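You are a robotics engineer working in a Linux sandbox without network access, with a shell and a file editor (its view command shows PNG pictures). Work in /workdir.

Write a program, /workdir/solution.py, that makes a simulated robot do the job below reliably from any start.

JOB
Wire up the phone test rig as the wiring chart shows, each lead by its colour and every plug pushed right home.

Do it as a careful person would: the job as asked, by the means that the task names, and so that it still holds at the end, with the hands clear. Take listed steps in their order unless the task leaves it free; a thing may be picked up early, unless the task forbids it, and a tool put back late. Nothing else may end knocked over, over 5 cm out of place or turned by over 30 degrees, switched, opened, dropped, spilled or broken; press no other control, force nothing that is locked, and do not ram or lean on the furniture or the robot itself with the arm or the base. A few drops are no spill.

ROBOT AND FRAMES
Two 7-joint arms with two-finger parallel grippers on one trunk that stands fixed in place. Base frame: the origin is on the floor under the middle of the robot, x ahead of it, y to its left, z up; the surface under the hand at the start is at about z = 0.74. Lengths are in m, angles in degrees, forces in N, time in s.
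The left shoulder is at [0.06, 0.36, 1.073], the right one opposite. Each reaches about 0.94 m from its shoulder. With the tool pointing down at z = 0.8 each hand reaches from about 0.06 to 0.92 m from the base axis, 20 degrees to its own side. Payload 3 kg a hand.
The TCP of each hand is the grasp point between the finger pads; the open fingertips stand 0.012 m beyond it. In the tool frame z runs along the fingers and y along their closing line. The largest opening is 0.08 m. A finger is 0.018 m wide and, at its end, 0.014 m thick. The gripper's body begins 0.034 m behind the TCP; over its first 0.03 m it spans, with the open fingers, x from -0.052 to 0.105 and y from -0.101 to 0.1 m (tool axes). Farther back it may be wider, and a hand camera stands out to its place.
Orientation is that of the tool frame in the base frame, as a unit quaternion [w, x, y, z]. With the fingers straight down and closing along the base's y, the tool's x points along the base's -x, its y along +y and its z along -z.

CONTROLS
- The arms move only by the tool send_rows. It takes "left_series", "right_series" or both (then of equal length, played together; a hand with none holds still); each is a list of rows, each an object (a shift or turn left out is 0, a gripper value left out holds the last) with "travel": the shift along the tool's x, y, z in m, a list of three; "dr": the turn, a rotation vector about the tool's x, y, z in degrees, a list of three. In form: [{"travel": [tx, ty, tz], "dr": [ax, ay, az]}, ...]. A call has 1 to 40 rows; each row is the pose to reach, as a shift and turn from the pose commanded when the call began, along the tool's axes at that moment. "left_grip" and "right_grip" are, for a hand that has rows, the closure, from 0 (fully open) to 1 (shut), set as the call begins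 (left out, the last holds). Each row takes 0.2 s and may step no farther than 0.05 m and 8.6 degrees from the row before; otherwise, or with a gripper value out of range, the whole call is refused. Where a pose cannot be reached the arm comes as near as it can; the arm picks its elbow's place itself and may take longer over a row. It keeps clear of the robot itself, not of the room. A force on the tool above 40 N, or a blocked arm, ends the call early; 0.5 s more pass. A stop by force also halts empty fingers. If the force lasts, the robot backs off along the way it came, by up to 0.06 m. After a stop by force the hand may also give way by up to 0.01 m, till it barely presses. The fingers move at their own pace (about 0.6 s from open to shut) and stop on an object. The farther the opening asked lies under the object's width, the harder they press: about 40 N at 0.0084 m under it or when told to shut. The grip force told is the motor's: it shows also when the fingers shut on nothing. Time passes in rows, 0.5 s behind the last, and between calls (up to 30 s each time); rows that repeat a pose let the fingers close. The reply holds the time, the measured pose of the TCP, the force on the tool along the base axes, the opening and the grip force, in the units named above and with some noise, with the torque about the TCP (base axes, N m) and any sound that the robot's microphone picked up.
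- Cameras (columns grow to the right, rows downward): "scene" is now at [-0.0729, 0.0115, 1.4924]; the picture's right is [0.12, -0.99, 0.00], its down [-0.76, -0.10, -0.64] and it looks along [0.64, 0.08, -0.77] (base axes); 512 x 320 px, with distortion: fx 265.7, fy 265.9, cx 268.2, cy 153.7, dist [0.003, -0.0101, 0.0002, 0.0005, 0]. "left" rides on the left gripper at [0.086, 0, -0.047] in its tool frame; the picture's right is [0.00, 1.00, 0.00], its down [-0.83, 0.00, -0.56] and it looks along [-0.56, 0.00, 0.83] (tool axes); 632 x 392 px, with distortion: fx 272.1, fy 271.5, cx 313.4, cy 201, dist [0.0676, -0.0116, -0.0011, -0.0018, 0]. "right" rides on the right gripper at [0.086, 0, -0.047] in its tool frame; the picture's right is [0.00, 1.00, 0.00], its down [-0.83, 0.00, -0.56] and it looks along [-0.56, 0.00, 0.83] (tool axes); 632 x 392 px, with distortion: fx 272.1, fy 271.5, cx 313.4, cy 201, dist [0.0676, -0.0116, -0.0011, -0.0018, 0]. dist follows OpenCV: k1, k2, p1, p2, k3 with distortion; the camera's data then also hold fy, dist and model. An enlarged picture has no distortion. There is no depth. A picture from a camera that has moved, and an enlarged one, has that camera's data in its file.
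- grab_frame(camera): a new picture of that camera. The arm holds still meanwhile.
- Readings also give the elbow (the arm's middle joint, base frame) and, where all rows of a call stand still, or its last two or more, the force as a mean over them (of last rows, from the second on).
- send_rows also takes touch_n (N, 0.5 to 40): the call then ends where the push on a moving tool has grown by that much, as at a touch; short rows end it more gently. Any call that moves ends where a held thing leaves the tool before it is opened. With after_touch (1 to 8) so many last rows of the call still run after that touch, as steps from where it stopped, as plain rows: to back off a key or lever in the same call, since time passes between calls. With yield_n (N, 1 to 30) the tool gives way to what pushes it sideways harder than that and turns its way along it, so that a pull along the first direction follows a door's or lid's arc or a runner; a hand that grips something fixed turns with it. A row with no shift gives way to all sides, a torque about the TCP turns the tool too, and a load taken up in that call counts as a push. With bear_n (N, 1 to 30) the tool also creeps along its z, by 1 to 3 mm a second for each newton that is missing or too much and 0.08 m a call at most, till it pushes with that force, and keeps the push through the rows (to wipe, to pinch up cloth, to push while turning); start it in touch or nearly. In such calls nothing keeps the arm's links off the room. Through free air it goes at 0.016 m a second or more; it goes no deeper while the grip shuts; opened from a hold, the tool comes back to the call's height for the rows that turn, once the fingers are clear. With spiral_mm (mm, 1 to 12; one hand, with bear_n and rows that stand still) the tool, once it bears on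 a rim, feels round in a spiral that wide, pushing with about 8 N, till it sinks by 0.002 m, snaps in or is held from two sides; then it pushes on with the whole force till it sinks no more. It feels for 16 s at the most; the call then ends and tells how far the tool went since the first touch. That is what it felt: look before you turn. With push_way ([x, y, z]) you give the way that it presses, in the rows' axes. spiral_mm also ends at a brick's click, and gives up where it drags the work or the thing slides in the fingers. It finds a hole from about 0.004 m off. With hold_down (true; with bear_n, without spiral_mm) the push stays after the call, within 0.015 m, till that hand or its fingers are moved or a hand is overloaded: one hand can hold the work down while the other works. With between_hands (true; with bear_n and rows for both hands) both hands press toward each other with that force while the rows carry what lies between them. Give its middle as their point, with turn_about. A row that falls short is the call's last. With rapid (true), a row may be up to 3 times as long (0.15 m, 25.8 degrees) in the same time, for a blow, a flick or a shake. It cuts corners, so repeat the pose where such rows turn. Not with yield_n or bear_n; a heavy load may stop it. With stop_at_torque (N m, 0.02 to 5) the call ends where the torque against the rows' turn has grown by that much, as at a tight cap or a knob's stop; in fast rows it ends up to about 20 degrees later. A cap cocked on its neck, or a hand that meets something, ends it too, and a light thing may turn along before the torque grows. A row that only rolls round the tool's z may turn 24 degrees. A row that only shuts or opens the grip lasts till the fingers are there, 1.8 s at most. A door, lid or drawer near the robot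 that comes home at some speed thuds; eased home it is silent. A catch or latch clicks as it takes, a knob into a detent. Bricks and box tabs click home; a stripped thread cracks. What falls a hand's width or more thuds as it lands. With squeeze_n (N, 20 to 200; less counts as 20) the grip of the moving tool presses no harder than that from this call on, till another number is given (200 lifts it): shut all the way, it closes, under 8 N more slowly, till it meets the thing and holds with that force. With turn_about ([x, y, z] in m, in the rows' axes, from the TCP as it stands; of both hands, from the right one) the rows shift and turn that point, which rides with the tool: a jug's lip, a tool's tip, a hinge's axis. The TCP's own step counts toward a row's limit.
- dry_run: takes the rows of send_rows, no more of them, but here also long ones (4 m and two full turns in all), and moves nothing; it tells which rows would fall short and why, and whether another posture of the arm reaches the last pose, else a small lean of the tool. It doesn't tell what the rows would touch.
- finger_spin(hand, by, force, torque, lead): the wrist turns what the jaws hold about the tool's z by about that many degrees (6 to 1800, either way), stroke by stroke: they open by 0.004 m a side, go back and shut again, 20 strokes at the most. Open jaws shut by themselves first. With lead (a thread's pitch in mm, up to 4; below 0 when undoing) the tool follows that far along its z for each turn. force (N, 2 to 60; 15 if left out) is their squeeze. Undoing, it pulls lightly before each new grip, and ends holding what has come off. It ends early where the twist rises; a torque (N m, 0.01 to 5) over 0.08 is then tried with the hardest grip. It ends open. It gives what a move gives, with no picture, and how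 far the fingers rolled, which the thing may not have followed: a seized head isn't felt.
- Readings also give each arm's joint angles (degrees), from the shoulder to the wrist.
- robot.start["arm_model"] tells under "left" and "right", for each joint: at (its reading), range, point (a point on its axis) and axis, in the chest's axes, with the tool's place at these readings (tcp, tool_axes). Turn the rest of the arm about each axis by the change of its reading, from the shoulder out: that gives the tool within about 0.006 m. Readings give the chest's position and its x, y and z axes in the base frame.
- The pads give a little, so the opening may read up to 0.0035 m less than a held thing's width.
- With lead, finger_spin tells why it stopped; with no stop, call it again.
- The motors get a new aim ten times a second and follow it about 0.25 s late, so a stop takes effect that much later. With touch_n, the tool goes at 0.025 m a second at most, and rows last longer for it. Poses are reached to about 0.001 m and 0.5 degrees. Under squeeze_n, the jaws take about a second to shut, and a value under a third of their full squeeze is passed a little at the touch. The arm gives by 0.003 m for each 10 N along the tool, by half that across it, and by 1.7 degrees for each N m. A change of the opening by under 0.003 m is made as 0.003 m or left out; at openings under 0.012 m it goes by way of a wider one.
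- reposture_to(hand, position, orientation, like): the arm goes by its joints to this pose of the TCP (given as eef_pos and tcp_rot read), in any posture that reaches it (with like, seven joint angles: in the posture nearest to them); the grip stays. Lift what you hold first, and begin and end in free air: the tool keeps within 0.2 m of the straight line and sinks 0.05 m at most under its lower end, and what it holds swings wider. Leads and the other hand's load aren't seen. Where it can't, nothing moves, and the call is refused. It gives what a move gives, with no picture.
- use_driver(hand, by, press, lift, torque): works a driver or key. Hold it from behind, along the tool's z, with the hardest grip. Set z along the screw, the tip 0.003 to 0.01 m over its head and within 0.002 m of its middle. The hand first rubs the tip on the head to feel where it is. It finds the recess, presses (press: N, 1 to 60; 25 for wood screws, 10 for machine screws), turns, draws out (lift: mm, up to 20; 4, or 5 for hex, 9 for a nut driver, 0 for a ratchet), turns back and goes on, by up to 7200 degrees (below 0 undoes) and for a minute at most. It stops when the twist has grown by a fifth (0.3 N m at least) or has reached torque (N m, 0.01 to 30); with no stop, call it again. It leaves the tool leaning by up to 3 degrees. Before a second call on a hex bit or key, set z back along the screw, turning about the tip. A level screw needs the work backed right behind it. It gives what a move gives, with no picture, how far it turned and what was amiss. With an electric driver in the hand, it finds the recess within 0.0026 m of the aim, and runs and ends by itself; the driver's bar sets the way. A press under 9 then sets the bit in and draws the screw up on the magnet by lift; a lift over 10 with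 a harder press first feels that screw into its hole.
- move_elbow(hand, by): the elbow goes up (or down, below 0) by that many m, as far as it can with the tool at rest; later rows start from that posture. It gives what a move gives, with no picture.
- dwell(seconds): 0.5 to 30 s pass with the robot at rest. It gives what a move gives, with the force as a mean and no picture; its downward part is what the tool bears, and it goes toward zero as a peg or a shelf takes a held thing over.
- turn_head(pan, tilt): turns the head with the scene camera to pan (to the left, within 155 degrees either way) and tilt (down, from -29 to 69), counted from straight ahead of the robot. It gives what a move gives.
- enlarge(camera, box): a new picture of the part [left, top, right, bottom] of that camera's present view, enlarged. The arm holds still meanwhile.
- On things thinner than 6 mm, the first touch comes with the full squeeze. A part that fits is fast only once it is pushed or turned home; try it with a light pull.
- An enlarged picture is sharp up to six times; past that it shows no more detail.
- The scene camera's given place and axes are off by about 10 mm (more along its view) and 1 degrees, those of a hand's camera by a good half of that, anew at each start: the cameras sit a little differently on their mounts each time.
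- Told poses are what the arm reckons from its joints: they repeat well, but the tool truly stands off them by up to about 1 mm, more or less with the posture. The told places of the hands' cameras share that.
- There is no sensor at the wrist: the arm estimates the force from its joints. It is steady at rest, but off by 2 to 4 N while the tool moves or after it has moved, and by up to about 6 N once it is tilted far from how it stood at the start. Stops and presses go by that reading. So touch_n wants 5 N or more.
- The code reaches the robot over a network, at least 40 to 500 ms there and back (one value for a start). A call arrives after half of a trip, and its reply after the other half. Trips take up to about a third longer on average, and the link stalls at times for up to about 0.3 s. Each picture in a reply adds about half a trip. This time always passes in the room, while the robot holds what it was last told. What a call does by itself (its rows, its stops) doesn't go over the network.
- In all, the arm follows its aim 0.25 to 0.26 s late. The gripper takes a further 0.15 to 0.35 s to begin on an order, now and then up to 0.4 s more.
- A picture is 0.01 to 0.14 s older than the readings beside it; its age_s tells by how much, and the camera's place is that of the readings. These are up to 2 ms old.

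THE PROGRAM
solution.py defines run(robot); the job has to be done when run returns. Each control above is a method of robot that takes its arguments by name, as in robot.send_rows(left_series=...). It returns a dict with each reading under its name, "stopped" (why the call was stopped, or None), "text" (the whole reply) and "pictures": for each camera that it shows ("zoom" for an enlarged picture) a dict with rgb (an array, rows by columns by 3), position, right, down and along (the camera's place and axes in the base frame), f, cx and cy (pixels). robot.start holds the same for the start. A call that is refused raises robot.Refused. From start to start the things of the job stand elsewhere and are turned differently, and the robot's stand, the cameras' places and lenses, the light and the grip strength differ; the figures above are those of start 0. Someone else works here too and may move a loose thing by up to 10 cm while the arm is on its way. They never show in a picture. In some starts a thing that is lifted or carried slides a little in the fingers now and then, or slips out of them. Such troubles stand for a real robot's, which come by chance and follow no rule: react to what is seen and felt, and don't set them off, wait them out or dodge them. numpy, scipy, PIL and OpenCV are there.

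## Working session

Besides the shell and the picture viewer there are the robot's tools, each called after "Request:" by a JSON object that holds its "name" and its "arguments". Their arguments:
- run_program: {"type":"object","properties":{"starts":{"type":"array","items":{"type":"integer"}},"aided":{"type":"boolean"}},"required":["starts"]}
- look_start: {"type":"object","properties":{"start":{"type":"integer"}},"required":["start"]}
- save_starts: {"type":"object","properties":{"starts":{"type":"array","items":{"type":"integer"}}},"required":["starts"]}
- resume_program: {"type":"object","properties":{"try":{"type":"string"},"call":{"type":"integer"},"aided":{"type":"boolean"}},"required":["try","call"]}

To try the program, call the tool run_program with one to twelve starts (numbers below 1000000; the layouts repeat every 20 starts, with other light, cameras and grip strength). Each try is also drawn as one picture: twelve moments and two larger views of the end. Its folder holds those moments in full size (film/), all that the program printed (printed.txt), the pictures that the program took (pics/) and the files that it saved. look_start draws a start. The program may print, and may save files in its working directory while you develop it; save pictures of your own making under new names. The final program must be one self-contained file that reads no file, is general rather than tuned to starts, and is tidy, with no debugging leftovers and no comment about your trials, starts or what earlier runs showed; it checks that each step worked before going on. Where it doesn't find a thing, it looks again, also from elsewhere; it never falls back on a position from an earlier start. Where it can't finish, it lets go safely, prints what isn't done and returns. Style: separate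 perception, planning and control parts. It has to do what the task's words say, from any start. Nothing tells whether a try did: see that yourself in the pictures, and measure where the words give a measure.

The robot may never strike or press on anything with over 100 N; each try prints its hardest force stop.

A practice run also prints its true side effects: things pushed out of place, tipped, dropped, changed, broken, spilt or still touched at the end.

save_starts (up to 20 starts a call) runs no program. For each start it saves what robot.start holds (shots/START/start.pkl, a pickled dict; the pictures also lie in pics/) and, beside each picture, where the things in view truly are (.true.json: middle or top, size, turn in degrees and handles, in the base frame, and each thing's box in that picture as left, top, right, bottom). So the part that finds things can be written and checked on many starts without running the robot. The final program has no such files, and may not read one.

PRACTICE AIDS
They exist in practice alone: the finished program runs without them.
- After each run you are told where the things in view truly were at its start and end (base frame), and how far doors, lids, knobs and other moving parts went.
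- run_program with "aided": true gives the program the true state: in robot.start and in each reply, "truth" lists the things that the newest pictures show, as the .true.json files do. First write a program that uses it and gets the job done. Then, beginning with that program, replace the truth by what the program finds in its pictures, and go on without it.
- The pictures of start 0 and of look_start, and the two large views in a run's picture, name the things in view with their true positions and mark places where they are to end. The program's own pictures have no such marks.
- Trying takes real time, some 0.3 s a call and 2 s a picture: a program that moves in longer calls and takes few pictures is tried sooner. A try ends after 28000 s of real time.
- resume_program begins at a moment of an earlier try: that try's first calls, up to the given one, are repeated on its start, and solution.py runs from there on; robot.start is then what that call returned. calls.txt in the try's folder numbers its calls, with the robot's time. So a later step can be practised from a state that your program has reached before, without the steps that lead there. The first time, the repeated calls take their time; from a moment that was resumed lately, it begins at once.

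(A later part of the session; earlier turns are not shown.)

```bash
cd /workdir && cat src/20_rig.py src/25_chart.py
```

```text
# ======================================================================
# Perception: the rig and its sockets
# ======================================================================

def find_meter(view):
    """Rough middle of the meter's socket row from its orange lid, or None."""
    step = 0.002
    points = grid(np.array([0.70, 0.0, TABLE_Z + METER_HEIGHT]), -step * EX, -step * EY, 150, 300)
    hsv = cv2.cvtColor(view.sample(points), cv2.COLOR_RGB2HSV)
    orange = (hsv[..., 0] > 6) & (hsv[..., 0] < 19) & (hsv[..., 1] > 170) & (hsv[..., 2] > 80)
    mask = (orange & view.shows(points)).astype(np.uint8)
    for operation in (cv2.MORPH_CLOSE, cv2.MORPH_OPEN):
        mask = cv2.morphologyEx(mask, operation, np.ones((7, 7)))
    count, labels, stats, _ = cv2.connectedComponentsWithStats(mask)
    for k in sorted(range(1, count), key=lambda k: -stats[k, 4]):
        if 0.14 < stats[k, 2] * step < 0.21 and 0.06 < stats[k, 3] * step < 0.13:
            lid = points[labels == k]
            middle = (lid.min(0) + lid.max(0)) / 2
            return np.array([middle[0] - 0.045, middle[1], TABLE_Z + SOCKET_HEIGHT])
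    return None


def line_strength(rgb, step):
    """Stands out where a thin, light grey line is drawn on a dark or coloured face."""
    grey = np.log(rgb.min(2).astype(np.float32) + 25)
    return cv2.GaussianBlur(grey, (0, 0), 0.0002 / step) - cv2.GaussianBlur(grey, (0, 0), 0.0009 / step)


def socket_template(kind, step, blur):
    shapes = SOCKET_OUTLINES[kind]
    rows, columns = (int((shapes[-1][k] + 0.0015) / step) for k in (-1, 0))
    z, y = np.mgrid[-rows:rows + 1, -columns:columns + 1] * step
    drawn = np.zeros(z.shape, np.float32)
    for shape in shapes:
        off = np.hypot(y, z) - shape[0] if len(shape) == 1 else np.maximum(abs(y) - shape[0], abs(z) - shape[1])
        drawn += np.exp(-0.5 * (off / blur) ** 2)
    return drawn - cv2.GaussianBlur(drawn, (0, 0), 0.0009 / step, borderType=cv2.BORDER_CONSTANT)


def best_match(scores):
    """Row and column of the highest score, from the middle and to part of a pixel, and that score."""
    i, j = np.unravel_index(np.argmax(scores), scores.shape)
    if not (0 < i < scores.shape[0] - 1 and 0 < j < scores.shape[1] - 1):
        return 0.0, 0.0, 0.0

    def vertex(a, b, c):
        return 0.5 * (a - c) / (a - 2 * b + c - 1e-9)

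    return (i + vertex(*scores[i - 1:i + 2, j]) - scores.shape[0] // 2,
            j + vertex(*scores[i, j - 1:j + 2]) - scores.shape[1] // 2, float(scores[i, j]))


def socket_scores(view, place, kind, reach, step, blur):
    """How well the socket's outline matches at each shift within `reach` of `place`."""
    template = socket_template(kind, step, blur)
    extra = int(reach / step)
    points = grid(place, -step * EZ, -step * EY, template.shape[0] // 2 + extra, template.shape[1] // 2 + extra)
    lines = line_strength(view.sample(points), step) * view.shows(points)
    scores = cv2.matchTemplate(lines.astype(np.float32) + 1e-4 * np.cos(np.arange(lines.shape[1], dtype=np.float32)),
                               template, cv2.TM_CCOEFF_NORMED)
    return np.nan_to_num(scores)


def find_socket(view, place, kind, reach=0.0025, whole=True):
    """Where the socket shows on the face through `place`, whole or at least in part, or None."""
    step = 0.00015
    i, j, score = best_match(socket_scores(view, place, kind, reach, step, 0.0004))
    found = place - step * (i * EZ + j * EY)
    if not whole:
        DEBUG("socket", score=score, shift=(found - place) * 1000)
        return found if score > 0.35 else None
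    wide, high = SOCKET_OUTLINES[kind][-1][0], SOCKET_OUTLINES[kind][-1][-1]
    corners = grid(found, (high + 0.001) * EZ, (wide + 0.001) * EY, 1, 1)
    return found if score > 0.55 and view.shows(corners).all() else None


def find_socket_row(view, middle, reach):
    """Where the middle of the meter's socket row seems to be in this view, or None."""
    step, best, found = 0.0004, 2.0, None
    for dx in np.arange(-reach, reach, 0.003):
        total = 0.0
        for socket in SOCKETS:
            place = middle + [dx, socket.offset, 0]
            if view.shows(place, -30):
                scores = socket_scores(view, place, socket.kind, reach, step, 0.0006)
                total = total + cv2.GaussianBlur(cv2.dilate(np.maximum(scores, 0), np.ones((5, 5))), (0, 0), 1.0)
        if np.ndim(total):
            i, j, score = best_match(total)
            if score > best:
                best, found = score, middle + [dx, -j * step, -i * step]
    return found


def adjust_bundle(pictures, sightings, places):
    """Camera mount and socket places that agree best with the sightings (picture, socket, pixel)."""
    which, socket, pixels = (np.array(column) for column in zip(*sightings))

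    def unpack(v):
        moved = places + v[6:9] + np.cross(v[9:12], places - places.mean(0)) + v[12:].reshape(-1, 3)
        return v[:6], moved

    def misfit(v):
        mount, moved = unpack(v)
        seen = np.array([View(p, mount).project(moved) for p in pictures])[which, socket]
        return np.r_[(seen - pixels).ravel() / 0.3, v[:3] / 0.008, v[3:6] / 0.015,
                     v[9:12] / [0.002, 0.002, 0.005], v[12:] / 0.0004]

    start = least_squares(misfit, np.zeros(12 + places.size), x_scale=0.001, max_nfev=10).x
    fit = least_squares(misfit, start, loss="cauchy", f_scale=2.0, x_scale=0.001, max_nfev=20)
    errors = np.linalg.norm(fit.fun[:pixels.size].reshape(-1, 2), axis=1) * 0.3
    return (*unpack(fit.x), errors)


def calibrate(pictures, middle):
    """From one hand's pictures of the sockets: its camera's mount and the sockets' places, or None."""
    offsets = np.array([[0, socket.offset, 0] for socket in SOCKETS])
    guesses, reach = [], 0.05
    for picture in pictures:
        row = find_socket_row(View(picture), middle, reach)
        guesses.append(None if row is None else row + offsets)
        if row is not None:
            middle, reach = row, 0.024
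    mount, places = None, middle + offsets
    for _ in range(2):
        sightings = []
        for n, (picture, guess) in enumerate(zip(pictures, guesses)):
            view = View(picture, mount)
            for k, socket in enumerate(SOCKETS):
                if guess is not None and view.shows(guess[k]):
                    found = find_socket(view, guess[k], socket.kind)
                    if found is not None:
                        sightings.append((n, k, view.project(found)))
        if len({s[0] for s in sightings}) < 4:
            return None
        mount, places, errors = adjust_bundle(pictures, sightings, places.mean(0) + offsets - offsets.mean(0))
        guesses = [places] * len(pictures)
    DEBUG("cal", mount=mount, n=len(errors), med=np.median(errors), worst=errors.max(), ends=places[[0, 5, 11]].ravel())
    return (mount, places) if (errors < 1.0).sum() >= 16 and np.median(errors) < 0.6 else None

# ======================================================================
# Perception: the wiring chart
# ======================================================================

CHART_UP = np.array([np.sin(np.radians(22)), 0.0, np.cos(np.radians(22))])


def chart_place(meter):
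    """About where the chart's drawing stands behind the rig."""
    return np.array([meter[0] + 0.28, meter[1], TABLE_Z + 0.16])


def largest_blob(mask):
    """Middle column, lowest row, width and height of the largest solid patch, or None."""
    solid = cv2.morphologyEx(cv2.morphologyEx(mask.astype(np.uint8), cv2.MORPH_CLOSE, np.ones((7, 3))),
                             cv2.MORPH_OPEN, np.ones((13, 25)))
    count, labels, stats, _ = cv2.connectedComponentsWithStats(solid)
    if count < 2:
        return None
    best = 1 + stats[1:, 4].argmax()
    left, top, width, height = stats[best, :4]
    foot = np.nonzero(labels[top + height - 13:top + height] == best)[1]
    return np.array([foot.mean(), top + height, width, height])


def read_chart(view, meter):
    """The colour of the wire that the chart draws to each socket, or None where it can't be read."""
    step = 0.001
    points = grid(chart_place(meter), -step * CHART_UP, -step * EY, 170, 340)
    rgb = view.sample(points)
    tint = tint_of(rgb)
    paper = lightness_of(rgb) > np.percentile(lightness_of(rgb), 85)
    tint -= np.median(tint[paper], 0)
    above_rig = view.shows(points)
    above_rig[250:] = False
    blue, red = (largest_blob((likeness(tint, colour) > 0.55) & above_rig) for colour in ("blue", "red"))
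    if blue is None or red is None or not 4.5 < (red[0] - blue[0]) / blue[2] < 6.5:
        return None

    # The drawing is to scale: the two phones' boxes stand over their sockets.
    along = (red[:2] - blue[:2]) / (SOCKETS[0].offset - SOCKETS[8].offset)
    down = np.array([-along[1], along[0]])
    shares = []
    for socket in SOCKETS:
        wire = grid(blue[:2] + (SOCKETS[0].offset - socket.offset) * along + 0.025 * down, 0.002 * down, 0.001 * along, 6, 9)
        across = cv2.remap(rgb, *np.moveaxis(wire.astype(np.float32), -1, 0), cv2.INTER_LINEAR).mean(0)
        across = ndimage.uniform_filter1d(across, 4, axis=0)
        wire_tint = tint_of(across) - np.median(tint_of(rgb)[paper], 0)
        share = {colour: min(likeness(wire_tint, colour).max(), 1.0) for colour in TINTS}
        darkness = np.log((across.max() + 8) / (across.max(1).min() + 8))
        plain = 1 - max(share.values()) / 0.7
        share["black"], share["white"] = min(darkness, plain), min(1.2 - darkness, plain)
        shares.append([share[colour] for colour in COLOURS])

    # Each lead has two ends.
    ends = np.repeat(shares, 2, axis=1)
    sockets, picks = linear_sum_assignment(-ends)
    DEBUG("chart", least=ends[sockets, picks].min(), margin=np.diff(np.sort(shares, 1)[:, -2:]).min())
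    return [COLOURS[pick // 2] for pick in picks] if ends[sockets, picks].min() > 0.25 else None
```

```bash
cd /workdir && cat src/30_leads.py
```

```text
# ======================================================================
# Perception: the leads and their plugs
# ======================================================================

Plug = namedtuple("Plug", "colour kind front yaw score")


def tint_of(rgb):
    logs = np.log(rgb.astype(np.float32) + 8)
    return logs[..., [0, 2]] - logs[..., 1:2]


def lightness_of(rgb):
    return np.log(rgb.astype(np.float32).mean(-1) + 8)


def likeness(tint, colour):
    """About 1 for the lead's own tint, 0 for grey, and less for other tints."""
    own = np.array(TINTS[colour], np.float32)
    return (tint @ own - 1.2 * abs(tint @ np.float32([own[1], -own[0]]))) / (own @ own)


def disc(radius):
    return cv2.getStructuringElement(cv2.MORPH_ELLIPSE, (2 * radius + 1, 2 * radius + 1))


class TableMap:
    """The table before the rig as seen from above, in cells of 1 mm, with a share of each lead's colour per cell."""

    STEP, DEPTH, HALF_WIDTH = 0.001, 0.32, 0.33
    CENTRE = np.s_[30:250, 200:-200]

    def __init__(self, view, face):
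        rows, columns = int(self.DEPTH / 2 / self.STEP), int(self.HALF_WIDTH / self.STEP)
        middle = np.array([face + 0.004 - self.DEPTH / 2, view.position[1], TABLE_Z + 0.005])
        self.points = grid(middle, -self.STEP * EX, -self.STEP * EY, rows, columns)
        self.rgb = view.sample(self.points)
        self.seen = view.shows(self.points)
        tint = tint_of(self.rgb)
        tint -= np.median(tint[self.CENTRE].reshape(-1, 2), 0) - np.float32(MAT_TINT)
        self.bulky = self._dark_patches(tint)
        self.shares = self._colour_shares(tint)

    def _dark_patches(self, tint):
        """Boxes on the table round the large black things that stand on it."""
        bright = self.rgb.max(2)
        plain = np.linalg.norm(cv2.blur(tint, (5, 5)), axis=-1) < 0.17
        dark = (bright < 0.52 * np.median(bright[self.CENTRE])) & plain & self.seen
        dark[:12] = dark[270:] = False
        labels, _ = ndimage.label(cv2.morphologyEx(dark.astype(np.uint8), cv2.MORPH_OPEN, np.ones((19, 19))))
        patches = [self.points[window][labels[window] == n] for n, window in enumerate(ndimage.find_objects(labels), 1)]
        return [(patch.min(0), patch.max(0)) for patch in patches if len(patch) > 1000]

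    def _colour_shares(self, tint):
        raw = {colour: likeness(tint, colour) for colour in TINTS}
        grey = cv2.cvtColor(self.rgb, cv2.COLOR_RGB2GRAY)
        ground = cv2.medianBlur(grey, 41) + 8.0
        coloured = 2 * np.maximum(np.linalg.norm(tint, axis=-1) - 0.2, 0)
        without_glints = cv2.morphologyEx(self.rgb.max(2), cv2.MORPH_OPEN, disc(3))
        without_lines = cv2.morphologyEx(grey, cv2.MORPH_OPEN, disc(1))
        raw["white"] = np.log((without_lines + 8.0) / ground) / 0.35 - coloured
        raw["black"] = np.log(ground / (without_glints + 8.0)) / 0.65 - coloured
        return {colour: (np.clip(1.5 * share - 0.25, 0, 1) * self.seen).astype(np.float32)
                for colour, share in raw.items()}

    def cells(self, points):
        """Row and column of points in the room."""
        return (self.points[0, 0, :2] - np.asarray(points)[..., :2]) / self.STEP

    def read(self, layer, points):
        return ndimage.map_coordinates(layer, np.moveaxis(self.cells(points), -1, 0), order=1)

    def find_plugs(self, colour, kind):
        """What may be plugs of this colour and kind, the likeliest first."""
        shape, share = SHAPES[kind], self.shares[colour]
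        thick = cv2.GaussianBlur(share, (0, 0), 0.004 / self.STEP)
        labels, _ = ndimage.label(thick > 0.45)
        template, plugs = plug_template(shape, self.STEP), []
        for number, window in enumerate(ndimage.find_objects(labels), 1):
            blob = self.points[window][labels[window] == number]
            if not 25 < len(blob) < 2500:
                continue
            reach = int(np.ptp(blob[:, :2], axis=0).max() / 2 / self.STEP) + 3
            for yaw in range(-180, 180, 6):
                ahead, left = heading(yaw), heading(yaw + 90)
                patch = grid(blob.mean(0), -self.STEP * ahead, -self.STEP * left,
                             template.shape[0] // 2 + reach, template.shape[1] // 2 + reach)
                scores = cv2.matchTemplate(self.read(share, patch), template, cv2.TM_CCORR)
                i, j, score = best_match(scores)
                front = blob.mean(0) + (shape.length / 2 - i * self.STEP) * ahead - j * self.STEP * left
                plugs.append(Plug(colour, kind, np.r_[front[:2], TABLE_Z + shape.height / 2], float(yaw), score))
        return [self._weigh_cable(plug) for plug in distinct([plug for plug in plugs if plug.score > 0.4])]

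    def _weigh_cable(self, plug):
        """A find counts for less where no cable leads away from it."""
        path = self.trace_cable(plug, 0.06)
        return plug._replace(score=plug.score * (0.6 + 0.4 * min(len(path) / 12, 1.0)))

    def trace_cable(self, plug, length=0.14, step=0.004):
        """Points along the plug's cable, from its boot on."""
        yaw = plug.yaw + 180
        path = [plug.front + (SHAPES[plug.kind].length + BOOT_LENGTH) * heading(yaw)]
        bends = np.arange(-30, 31, 3.0)
        while len(path) * step < length:
            ways = np.array([heading(yaw + bend) for bend in bends])
            ahead = path[-1] + ways[:, None] * np.arange(0.002, 0.0131, 0.001)[:, None]
            shares = self.read(self.shares[plug.colour], ahead).mean(1) - 0.002 * abs(bends)
            if shares.max() < 0.15:
                break
            yaw += bends[shares.argmax()]
            path.append(path[-1] + step * heading(yaw))


def plug_template(shape, step):
    """Weights, round the body's middle and with the tip up, that sum to 1 over a plug with its cable."""
    back, side = np.mgrid[-36:37, -14:15] * step
    side, half = abs(side), shape.length / 2
    body = (abs(back) < half) & (side < shape.width / 2)
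    cable = (back >= half) & (back < half + 0.016) & (side < 0.0025)
    around = ~body & (abs(back) < half + 0.004) & (side < shape.width / 2 + 0.004) & ~((back > 0) & (side < 0.004))
    beside = (back > half + 0.002) & (back < half + 0.016) & (side > 0.005) & (side < 0.009)
    before = (back < -half - 0.003) & (back > -half - shape.tip - 0.008) & (side < 0.003)
    parts = ((body, 0.75), (cable, 0.25), (around, -0.6), (beside, -0.2), (before, -0.15))
    return sum(part * weight / part.sum() for part, weight in parts).astype(np.float32)


def middle_of(plug):
    return plug.front - SHAPES[plug.kind].length / 2 * heading(plug.yaw)


def distinct(plugs):
    """The best of each group of finds that lie in the same place."""
    kept = []
    for plug in sorted(plugs, key=lambda plug: -plug.score):
        gaps = [(middle_of(plug) - middle_of(other)) @ turn(np.radians(other.yaw) * EZ) for other in kept]
        if all(abs(gap[0]) > 0.022 or abs(gap[1]) > 0.009 for gap in gaps):
            kept.append(plug)
    return kept


def body_points(shape):
    """Points whose hull is the plug's body, in its own axes: x ahead, z up, the front at 0."""
    angles = np.radians(np.arange(0, 360, 10))
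    ring, edge = np.c_[np.cos(angles), np.sin(angles)], 0.0015
    if shape.width == shape.height:
        radius = shape.width / 2
        sections = [(0.0, radius * ring), (0.0008 - shape.length, radius * ring), (-shape.length, (radius - 0.0008) * ring)]
    else:
        core = np.sign(ring + 1e-9) * [shape.width / 2 - edge, shape.height / 2 - edge]
        sections = [(x, core + edge * np.cos(angle) * ring) for angle in np.radians([0, 30, 60, 90])
                    for x in (edge * (np.sin(angle) - 1), edge * (1 - np.sin(angle)) - shape.length)]
    return np.vstack([np.c_[np.full(len(section), x), section] for x, section in sections])


def outline(view, points, count=90):
    """The silhouette of the points' hull, evenly spaced: mixing weights for the points, and outward normals."""
    pixels = view.project(points)
    hull = cv2.convexHull(pixels.astype(np.float32), returnPoints=False).ravel()
    sides = pixels[np.roll(hull, -1)] - pixels[hull]
    lengths = np.linalg.norm(sides, axis=1) + 1e-9
    ends = np.cumsum(lengths)
    at = (np.arange(count) + 0.5) / count * ends[-1]
    side = np.searchsorted(ends, at)
    part = 1 - (ends[side] - at) / lengths[side]
    weights = np.zeros((count, len(points)))
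    weights[np.arange(count), hull[side]] = 1 - part
    weights[np.arange(count), np.roll(hull, -1)[side]] = part
    normals = unit(sides[side] @ [[0, -1], [1, 0]])
    return weights, normals * np.sign((normals * (weights @ pixels - pixels.mean(0))).sum())


class OutlineFit:
    """Fits the silhouette of a plug's body to the edges of a picture."""

    def __init__(self, view, colour, points, dark_ground=False):
        self.view, self.points = view, points
        light = lightness_of(view.rgb)
        if colour in TINTS:
            own = np.array(TINTS[colour], np.float32)
            signed, either_way = tint_of(view.rgb) @ own / (own @ own) / 0.3, light / 1.2
        elif colour == "white":
            signed, either_way = light / 0.25, light / 1.2
        else:
            signed, either_way = (0 * light, light / 0.2) if dark_ground else (-light / 0.3, light / 1.2)
        self.layers = cv2.GaussianBlur(np.dstack([signed, either_way]), (0, 0), 0.8)

    def _edges(self, pixels, normals, reach):
        """Edge strength from 0 to 1 along each normal, in steps of half a pixel."""
        along = np.arange(-2 * reach - 4, 2 * reach + 5) / 2
        at = (pixels[:, None] + normals[:, None] * along[:, None]).astype(np.float32)
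        values = cv2.remap(self.layers, at[..., 0], at[..., 1], cv2.INTER_LINEAR, borderMode=cv2.BORDER_REPLICATE)
        fall = values[:, :-8] - values[:, 8:]
        strength = np.maximum(fall[..., 0], 0) + abs(fall[..., 1])
        peak = np.maximum(ndimage.maximum_filter1d(strength, 13, axis=1), 1.0)
        return strength / peak

    def run(self, place, start, spread, steps=11):
        """The values within `spread` of `start` for which `place(points, values)` fits best, and how well (0 to 1)."""
        values, spread, quality = np.array(start, float), np.array(spread, float), 0.0
        lattice = np.stack(np.meshgrid(*[np.linspace(-1, 1, steps)] * len(values)), -1).reshape(-1, len(values))
        for shrink in (1.0, 0.5, 0.25, 0.12, 0.05):
            weights, normals = outline(self.view, place(self.points, values))
            rim = weights @ self.points
            pixels = self.view.project(place(rim, values))
            moves = np.array([((self.view.project(place(rim, values + 0.01 * shift)) - pixels) * normals).sum(1) * 100
                              for shift in np.diag(spread * shrink)])
            reach = int(abs(moves).sum(0).max()) + 2
            edges = self._edges(pixels, normals, reach)
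            edges = ndimage.gaussian_filter1d(edges, max(1.0, 2 * np.abs(moves).max(0).mean() / steps), axis=1)
            index = np.rint(2 * (lattice @ moves + reach)).astype(int)
            scores = edges[np.arange(len(rim)), index].mean(1) - 0.004 * (lattice ** 2).sum(1)
            values += lattice[scores.argmax()] * spread * shrink
            quality = float(scores.max())
        return values, quality


def refit_plug(view, plug):
    """The level plug's place as this closer picture shows it, with the fit's quality as its score."""
    shape, middle = SHAPES[plug.kind], middle_of(plug)

    def place(points, values):
        return middle + [*values[:2], 0] + (points + shape.length / 2 * EX) @ turn(np.radians(values[2]) * EZ).T

    fit = OutlineFit(view, plug.colour, body_points(shape))
    values, quality = fit.run(place, [0, 0, plug.yaw], [0.008, 0.008, 12], steps=27)
    return plug._replace(front=place(np.zeros(3), values), yaw=wrap(values[2]), score=quality)


def identify_plug(view, plug, kinds):
    """The plug on the table, as the one of these kinds that fits the picture best."""
    guesses = [plug._replace(kind=kind, front=np.r_[plug.front[:2], TABLE_Z + SHAPES[kind].height / 2]) for kind in kinds]
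    return max((refit_plug(view, guess) for guess in guesses), key=lambda found: found.score)


def measure_seat(view, colour, kind, place):
    """How far the plug stands out of its socket, or None if it isn't there."""
    fit = OutlineFit(view, colour, body_points(SHAPES[kind]))
    shift, quality = fit.run(lambda points, values: place + points + [*values, 0], [-0.004, 0], [0.007, 0.002], steps=29)
    DEBUG("seat", colour=colour, kind=kind, shift=shift * 1000, q=quality)
    return -shift[0] if quality > 0.4 else None


# How a plug sits in the fingers: its front in the tool's axes, and the tool's lean at which it is level.
Hold = namedtuple("Hold", "front lean")


def held_frame(tool, hold):
    return Pose(tool.place(hold.front), tool.rotation @ attitude(0, hold.lean).T)


def measure_hold(view, tool, colour, kind, hold):
    """How the plug sits in the fingers, from its rear face and its top front edge, or None."""
    shape, frame = SHAPES[kind], held_frame(tool, hold)
    points, back = body_points(shape), shape.length * EX
    fit = OutlineFit(view, colour, points[points[:, 0] < 0.002 - shape.length], dark_ground=True)
    shift, quality = fit.run(lambda rim, values: frame.place(rim + values), np.zeros(3), [0.006, 0.002, 0.005], steps=25)

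    # The face's size tells little about its distance; its direction is what counts.
    camera, rear = frame.local(view.position), shift - back
    slid = shift[0] if abs(shift[0]) > 0.0035 else 0.0
    rear = camera + (rear - camera) * (slid - back[0] - camera[0]) / (rear[0] - camera[0])
    rear_top = view.project(frame.place(fit.points + shift))

    up = unit(view.project(frame.place(0.001 * EZ)) - view.project(frame.position))
    colours = cv2.GaussianBlur(np.log(view.rgb.astype(np.float32) + 12), (0, 0), 1.0)
    own = np.median(np.log(view.sample(frame.place(0.8 * (fit.points + back) + shift - back)[None])[0] + 12.0), 0)
    pitches, scores = np.arange(-16, 16.1, 0.25), []
    for pitch in pitches:
        front = frame.place(rear + (points[points[:, 0] > -0.002] + back) @ turn(-np.radians(pitch) * EY).T)
        weights, normals = outline(view, front)
        top = normals @ up > 0.75
        pixels, normals = view.project(weights[top] @ front), normals[top]
        inner, outer = (cv2.remap(colours, *(pixels + way * normals).T[:, None].astype(np.float32), cv2.INTER_LINEAR)[0]
                        for way in (-1.5, 1.5))
        clear = (pixels @ up).max() > (rear_top @ up).max() + 5
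        alike = ((inner - own).std(1) < max(0.5 * own.std(), 0.1)) & ((inner - own).mean(1) > -0.5)
        scores.append((np.tanh(np.linalg.norm(inner - outer, axis=1) / 0.5) * alike).mean() * clear)
    weighed = np.array(scores) * (1 - 0.025 * abs(pitches))
    pitch, edge = pitches[weighed.argmax()], scores[weighed.argmax()]
    DEBUG("hold", shift=shift * 1000, q=quality, up=rear[2] * 1000, pitch=pitch, edge=edge)
    if quality < 0.4 or edge < 0.2:
        return None
    return Hold(tool.local(frame.place(rear + turn(-np.radians(pitch) * EY) @ back)), hold.lean - pitch)
```

```bash
cd /workdir && cat src/35_posture.py src/40_plan.py
```

```text
# ======================================================================
# Planning: the arm's posture
# ======================================================================

class Kinematics:
    """Foresees how an arm's joints move as its tool follows a path."""

    def __init__(self, start, side):
        model = start["arm_model"][side]
        self.chest = Pose(np.array(start["chest position"]), np.array(start["chest axes"]).T)
        self.rest, self.limits = np.array(model["at"]), np.array(model["range"]).T
        self.points, self.axes = np.array(model["point"]), unit(np.array(model["axis"]))
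        self.tool = Pose(np.array(model["tcp"]), Rotation.from_matrix(np.array(model["tool_axes"]).T).as_matrix())
        self.outward = 1 if side == "left" else -1

    def forward(self, joints):
        """The tool's pose, how it moves with each joint, and the joints' places."""
        frame, points, axes = self.chest, [], []
        for point, axis, swing in zip(self.points, self.axes, turn(np.radians(joints - self.rest)[:, None] * self.axes)):
            points.append(frame.place(point))
            axes.append(frame.rotation @ axis)
            frame = Pose(frame.place(point - swing @ point), frame.rotation @ swing)
        tool = Pose(frame.place(self.tool.position), frame.rotation @ self.tool.rotation)
        return tool, np.c_[np.cross(axes, tool.position - points), axes].T, np.array(points)

    def swivel(self, points):
        """How far the elbow is swung outward from straight up, in degrees."""
        reach, upper_arm = unit(points[4] - points[0]), points[3] - points[0]
        up = unit(EZ - reach[2] * reach)
        return np.degrees(np.arctan2(self.outward * upper_arm @ np.cross(up, reach), upper_arm @ up))

    def follow(self, joints, path):
        """The joints at the path's end, and the least room, in degrees, that they have on the way."""
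        room = np.inf
        for pose in path:
            for _ in range(2):
                tool, moves, points = self.forward(joints)
                miss = np.r_[pose.position - tool.position, tool.rotation @ np.radians(tool.turn_to(pose))]
                joints = joints + np.degrees(moves.T @ np.linalg.solve(moves @ moves.T + 1e-4 * np.eye(6), miss))
            swivel, agility = self.swivel(points), np.linalg.svd(moves, compute_uv=False)[-1]
            room = min(room, *(joints - self.limits[0]), *(self.limits[1] - joints),
                       swivel + 60, 120 - swivel, 400 * (agility - 0.05))
        return joints, room

    def postures(self, joints):
        """Other joint angles for the same pose of the tool, with the elbow swung further and further either way."""
        pose, found = self.forward(joints)[0], []
        start, _ = self.follow(self.rest, self.forward(self.rest)[0].path_to([pose]))
        for way in (1, -1):
            swung, idle = start, way * np.eye(7)[2]
            for _ in range(8):
                found.append(swung)
                for _ in range(3):
                    free = np.linalg.svd(self.forward(swung)[1])[2][-1]
                    idle = free * np.sign(free @ idle)
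                    swung, _ = self.follow(swung + 9 * idle, [pose])
        return found[1:]

    def best_posture(self, joints, goals):
        """The joint angles from which the tool best sets out for the goals, or None if they are out of reach."""
        path = self.forward(joints)[0].path_to(goals)
        best, most = joints, self.follow(joints, path)[1] + 5
        if most < 25:
            for other in self.postures(joints):
                room = self.follow(other, path)[1]
                if room > most:
                    best, most = other, room
        DEBUG("posture", room=int(most), same=best is joints)
        return best if most > 2 else None

# ======================================================================
# Planning: the order of the plugs
# ======================================================================

def curve(*handles):
    """Points of the Bézier curve with these handles, seen from above."""
    part, points = np.linspace(0, 1, 40)[:, None], [np.asarray(handle)[None, :2] for handle in handles]
    while len(points) > 1:
        points = [a + part * (b - a) for a, b in zip(points, points[1:])]
    return points[0]


def hindrance(cable, plug):
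    """From 0 to 1, how much a cable along these points is in the way of taking the plug."""
    def distance(ahead):
        return np.linalg.norm(cable - (plug.front + ahead * heading(plug.yaw))[:2], axis=1).min()

    return max(0.0, 1 - distance(-0.017) / 0.03, 1 - distance(0.005) / 0.015)


def order_costs(sockets, mates, loose, plugged, hand):
    """For each socket, how much cables will hinder the rest of the job if its plug is the next one."""
    count = len(sockets)
    by_leg, by_arch = np.zeros((2, count, count))
    for k, mate in enumerate(mates):
        boot, mate_boot = sockets[[k, mate]] - 0.037 * EX
        bow = (0.235 - 0.4 * abs(boot[1] - mate_boot[1])) * EX
        for n, other in loose.items():
            by_arch[k, n] = hindrance(curve(boot, boot - bow, mate_boot - bow, mate_boot), other) / 2
        if k not in loose:
            continue
        leg = curve(boot, boot - 0.07 * EX, loose[k].front - 0.175 * heading(loose[k].yaw))
        for n, other in loose.items():
            by_leg[k, n] = hindrance(leg, other)
        if mate in loose:
            # One end must neither be carried across the other, which twists the lead, nor drag it far.
            middle = middle_of(loose[mate])
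            beside = np.sign(mate - k) * (leg[abs(leg[:, 0] - middle[0]).argmin(), 1] - middle[1])
            drag = np.linalg.norm((boot - loose[mate].front)[:2]) - 0.15
            by_leg[k, mate] = max(by_leg[k, mate], np.clip(1 - beside / 0.03, 0, 2)) + 3 * max(drag, 0)

    bits = 1 << np.arange(count)
    done = (np.arange(1 << count)[:, None] & bits) > 0
    costs = np.where(done, np.inf, (done & ~done[:, mates]) @ by_leg + (done & done[:, mates]) @ by_arch)
    hands = np.array([socket.hand == hand for socket in SOCKETS], int)
    change = 0.12 * (hands != np.arange(2)[:, None])
    rest, now = np.zeros((1 << count, 2)), sum(1 << k for k in plugged)
    for state in range((1 << count) - 2, now, -1):
        rest[state] = (costs[state] + rest[state | bits, hands] + change).min(1)
    return costs[now] + rest[now | bits, hands] + change[1]


# ======================================================================
# Planning: grasps and paths
# ======================================================================

CARRY_Z = TABLE_Z + 0.068
HOVER = 0.045
CAMERA_PLACE = np.array([0.086, 0.0, -0.047])
CAMERA_AXES = np.array([[0, 1, 0], [-0.828, 0, -0.5607], [-0.5607, 0, 0.828]]).T

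# The gripper without its fingers: its body, the block on its front, and the camera.
HAND_POINTS = np.vstack([
    box_points((-0.018, -0.102, -0.034), (0.018, 0.102, -0.045), 0.009),
    box_points((-0.022, -0.102, -0.045), (0.022, 0.102, -0.105), 0.015),
    box_points((-0.052, -0.020, -0.043), (-0.027, 0.020, -0.081), 0.01),
    [(x, y, -0.043) for x in np.arange(-0.052, -0.027, 0.002) for y in (-0.02, 0.0, 0.02)],
    [(x, y, z) for x, z in ((0.096, -0.049), (0.108, -0.069), (0.075, -0.060)) for y in (-0.013, 0.0, 0.013)],
])

# Ways to hold a plug: the tool's lean, and how far behind the plug's front it is.
HOLDS = ((16, 0.018), (20, 0.020), (24, 0.021), (28, 0.023))

# `reach` is how far the plug's front lies from the tool; `width` is that of what is grasped.
Grasp = namedtuple("Grasp", "pose yaw lean reach width opening clutter cost")

# A grasp, the posture to set out from, and the way along which the lead is moved aside unless it is plugged in.
Step = namedtuple("Step", "grasp posture way")


def camera_pose(place, rotation):
    """The tool's pose that puts its camera at `place`."""
    return Pose(place - rotation @ CAMERA_PLACE, rotation)


def looking_at(point, rotation, distance):
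    return camera_pose(point - distance * rotation @ CAMERA_AXES[:, 2], rotation)


def at_height(pose, height):
    return pose.shifted((height - pose.position[2]) * EZ)


def lowest_height(lean):
    """The tool's height at which its fingertips touch the table."""
    return TABLE_Z + 0.0112 * heading(lean)[0] + 0.009 * abs(heading(lean)[1])


def hold_for(kind, lean, reach, height):
    return Hold(attitude(0, lean).T @ [reach, 0, TABLE_Z + SHAPES[kind].height / 2 - height], lean)


def seated_pose(place, hold, tilt=0.0):
    """The tool's pose with the held plug right home; `tilt` leans the hand further back about its pads."""
    pads = Pose(np.zeros(3), attitude(0, hold.lean)).local(-0.021 * EX) + hold.front
    rotation = attitude(0, hold.lean + tilt)
    return Pose(place - 0.021 * EX - rotation @ pads, rotation)


class Obstacles:
    """Upright boxes that the gripper has to keep off, each as its lowest and its highest corner."""

    def __init__(self, boxes):
        self.boxes = list(boxes)
        self.low, self.high = np.array(self.boxes).transpose(1, 0, 2)

    def clearance(self, pose, opening):
        fingers = [box_points(*box, 0.009) for box in finger_boxes(opening)]
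        points = pose.place(np.vstack([HAND_POINTS, *fingers]))[:, None]
        outside = np.maximum(self.low - points, points - self.high)
        return (np.linalg.norm(np.maximum(outside, 0), axis=-1) + np.minimum(outside.max(-1), 0)).min()

    def route(self, start, goal, opening, lowest=0.0):
        """Poses that lead to the goal, no lower than `lowest` in between, and over what is in the way."""
        least = min(0.012, self.clearance(start, opening), self.clearance(goal, opening)) - 0.001
        for rise in np.arange(0, 0.16, 0.02):
            height = max(lowest, min(start.position[2], goal.position[2])) + rise
            ends = [at_height(pose, max(height, pose.position[2])) for pose in (start, goal)]
            if all(self.clearance(pose, opening) > least for pose in ends[0].path_to(ends[1:], 0.01, 4.0)):
                break
        return [*(end for end, pose in zip(ends, (start, goal)) if end.position[2] > pose.position[2] + 0.001), goal]

    def tilt_needed(self, place, hold, kind, most):
        """How much further the hand has to lean to push the plug home clear of the devices, or None."""
        place = np.array([self.low[0, 0], place[1], TABLE_Z + SOCKET_HEIGHT])
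        width = SHAPES[kind].width
        if self.clearance(seated_pose(place + (0.004 - SHAPES[kind].tip) * EX, hold), width) > 0.002:
            for tilt in np.arange(0, most + 1):
                if self.clearance(seated_pose(place, hold, tilt), width) > 0.0045:
                    return tilt
        return None


def device_boxes(sockets):
    face, middle = sockets[:, 0].mean(), sockets[:, 1].mean() - np.mean([socket.offset for socket in SOCKETS])
    return [((face, middle + right, 0), (face + 0.25, middle + left, TABLE_Z + height)) for right, left, height in DEVICES]


def plugged_box(place, kind, margin=0.0):
    shape = SHAPES[kind]
    half = np.array([0, shape.width / 2 + margin, shape.height / 2 + margin])
    return place - half - (shape.length + BOOT_LENGTH + margin) * EX, place + half


def standing_box(low, high, top):
    return (low[0], low[1], 0), (high[0], high[1], top)


class Planner:
    """Plans what one hand does next, from its map of the table."""

    def __init__(self, table, devices, obstacles, posture_for, anchored):
        self.table, self.devices, self.obstacles = table, devices, obstacles
        self.posture_for, self.anchored = posture_for, anchored

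    def _patch(self, colour, middle, yaw, half_length, half_width):
        """Which square millimetres of an oblong on the table show this colour."""
        points = grid(middle, 0.001 * heading(yaw), 0.001 * heading(yaw + 90), round(half_length * 1000), round(half_width * 1000))
        return self.table.read(self.table.shares[colour], points) > 0.6

    def _clutter(self, middle, yaw, width, opening, own):
        """How much of other cables and plugs, in mm², lies where the fingers come down and close."""
        most = 0
        for colour in COLOURS:
            patch = self._patch(colour, middle, yaw, 0.009, opening / 2 + 0.013)
            aside = abs(np.arange(patch.shape[1]) - patch.shape[1] // 2) * 0.001 - width / 2
            most = max(most, (patch & (aside > {"black": 0.007, own: 0.004}.get(colour, -1))).sum())
        return most

    def is_pinned(self, plug):
        """Whether the cable of a plugged lead crosses the plug's front or tip."""
        shape = SHAPES[plug.kind]
        middle, aside = plug.front + (shape.tip / 2 - 0.003) * heading(plug.yaw), (shape.width / 2 + 0.005) * heading(plug.yaw + 90)
        return any(min(self._patch(colour, middle + way * aside, plug.yaw, shape.tip / 2 + 0.008, 0.002).sum() for way in (1, -1)) > 5
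                   for colour in self.anchored)

    def _grasp(self, plug, point, along, twist, lean, reach, width, height, cost):
        """The grasp with the fingertips at a point of the lead that runs `along` there, or None where it isn't free.

        The hand may come turned against the lead, which then turns along as the fingers close.
        """
        yaw, skew = wrap(along + twist), heading(wrap(2 * twist) / 2)
        opening = (width + 0.016 * abs(skew[1])) / skew[0] + 0.009
        ahead = 0.01 * heading(lean)[1]
        pose = Pose(np.r_[(point - ahead * heading(yaw))[:2], height], attitude(yaw, lean))
        if self.obstacles.clearance(pose, opening) < 0.005:
            return None
        clutter = self._clutter(point, yaw, opening - 0.009, opening, plug.colour)
        cost += clutter + 0.8 * abs(wrap(2 * twist)) / 2 + 0.15 * max(abs(yaw) - 45, 0)
        return Grasp(pose, yaw, lean, reach + ahead * np.sign(heading(twist)[0]), width, opening, clutter, cost)

    def body_grasps(self, plug, holds, twists):
        grasps = []
        for lean, reach in holds:
            back = reach - 0.01 * heading(lean)[1]
            grasps += [self._grasp(plug, plug.front - back * heading(plug.yaw), plug.yaw, twist, lean, back,
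                                   SHAPES[plug.kind].width, lowest_height(lean) + 0.0012, 0.3 * abs(lean)) for twist in twists]
        return [grasp for grasp in grasps if grasp]

    def cable_grasps(self, plug):
        cable, grasps = self.table.trace_cable(plug), []
        for n in range(2, len(cable) - 2, 2):
            way = cable[n - 2] - cable[n + 2]
            along, reach = np.degrees(np.arctan2(way[1], way[0])), SHAPES[plug.kind].length + BOOT_LENGTH + 0.004 * n
            grasps += [self._grasp(plug, cable[n], along, twist, lean, reach, CABLE_WIDTH, lowest_height(lean) + 0.0005, 22 + 1.5 * n + 0.3 * lean)
                       for lean, twist in ((0, 0), (12, 0), (12, 20), (12, -20), (12, 35), (12, -35), (0, 180))]
        return [grasp for grasp in grasps if grasp]

    def direct_grasps(self, plug, place):
        """Grasps with which the plug can be pushed home at `place`, the best first."""
        holds = [(lean, reach) for lean, reach in HOLDS
                 if self.devices.tilt_needed(place, hold_for(plug.kind, lean, reach, lowest_height(lean) + 0.0012), plug.kind, 7) is not None]
        return sorted(self.body_grasps(plug, holds or HOLDS[-1:], (0, 10, -10, 20, -20)), key=lambda grasp: grasp.cost)

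    def is_handy(self, plug, place):
        return not self.is_pinned(plug) and any(grasp.clutter < 20 for grasp in self.direct_grasps(plug, place))

    def _step(self, grasp, goals, way=None):
        posture = self.posture_for([grasp.pose.shifted(2 * HOVER * EZ), grasp.pose, *goals])
        return None if posture is None else Step(grasp, posture, way)

    def plug_step(self, plug, place, clutter):
        """How to take the plug for pushing it home, with less than that much clutter, or None."""
        for grasp in [grasp for grasp in self.direct_grasps(plug, place) if grasp.clutter < clutter][:3]:
            seat = seated_pose(place, hold_for(plug.kind, grasp.lean, grasp.reach, grasp.pose.position[2]))
            step = self._step(grasp, [at_height(grasp.pose, CARRY_Z), seat.shifted(-0.03 * EX), seat, seat.shifted(0.07 * EZ)])
            if step:
                return step
        return None

    def _free_spots(self, plug, place, mate, mate_side):
        """Places to lay the plug in, the best first; `mate` is where the lead's other end is."""
        busy = np.max(list(self.table.shares.values()), 0) > 0.6
        for point in [plug.front - back * heading(plug.yaw) for back in np.arange(-0.012, 0.04, 0.004)] + list(self.table.trace_cable(plug, 0.1)):
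            cv2.circle(busy.view(np.uint8), tuple(int(v) for v in self.table.cells(point)[::-1]), 12, 0, -1)
        free = ndimage.distance_transform_edt(~busy & self.table.seen) * self.table.STEP
        spots = grid(np.r_[place[0] - 0.125, plug.front[1], plug.front[2]], 0.015 * EX, 0.015 * EY, 5, 12).reshape(-1, 3)
        room = np.minimum(self.table.read(free, spots - 0.018 * EX), 2 * self.table.read(free, spots + 0.005 * EX))
        cost = np.linalg.norm(spots - plug.front, axis=1) + 0.5 * abs(spots[:, 1] - place[1]) - 10 * np.minimum(room, 0.032)
        if mate is not None:
            cost += 0.1 * (mate_side * (mate[1] - spots[:, 1]) < 0.02) + 10 * np.maximum(np.linalg.norm(spots - mate, axis=1) - 0.2, 0)
        return spots[np.argsort(cost)]

    def shift_step(self, plug, place, mate, mate_side):
        """How to move a plug that can't be taken as it lies to where it can, by its body or its cable, or None."""
        grasps = self.body_grasps(plug, ((0, 0.017), (12, 0.021)), (0, 15, -15, 30, -30))
        grasps += self.body_grasps(plug, ((0, 0.017),), (180,)) + self.cable_grasps(plug)
        spots = self._free_spots(plug, place, mate, mate_side)
        for grasp in sorted(grasps, key=lambda grasp: grasp.cost + 2 * grasp.clutter)[:6]:
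            by_cable = grasp.width == CABLE_WIDTH
            facing = 0 if abs(wrap(grasp.yaw - plug.yaw)) < 100 else 180
            drawn = grasp.pose.shifted(0.004 * EZ - (0.03 if self.is_pinned(plug) else 0.008) * heading(grasp.yaw + facing))
            height, tries = TABLE_Z + 0.035 if by_cable else CARRY_Z - 0.012, 0
            for spot in spots:
                end = Pose(np.r_[spot[:2] - [grasp.reach, 0], grasp.pose.position[2] + 0.002], attitude(facing, grasp.lean))
                turning = at_height(end, height).shifted(0.02 * by_cable * EX)
                if min(self.obstacles.clearance(pose, grasp.opening) for pose in (end, turning)) < 0.012 \
                        or self.obstacles.clearance(Pose(np.r_[spot[:2] - [0.02, 0], TABLE_Z + 0.015], attitude(0, 20)), 0.03) < 0.02:
                    continue
                laid, tries = plug._replace(front=spot, yaw=0.0), tries + 1
                if self.plug_step(laid, place, np.inf):
                    way = [drawn, *self.obstacles.route(drawn, turning, grasp.width, height), end]
                    step = self._step(grasp, way, way)
                    if step:
                        return step
                    break
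                if tries == 12:
                    break
                if tries % 3 == 0:
                    spots = spots[spots[:, 0] > spot[0] + 0.01]
        return None
```

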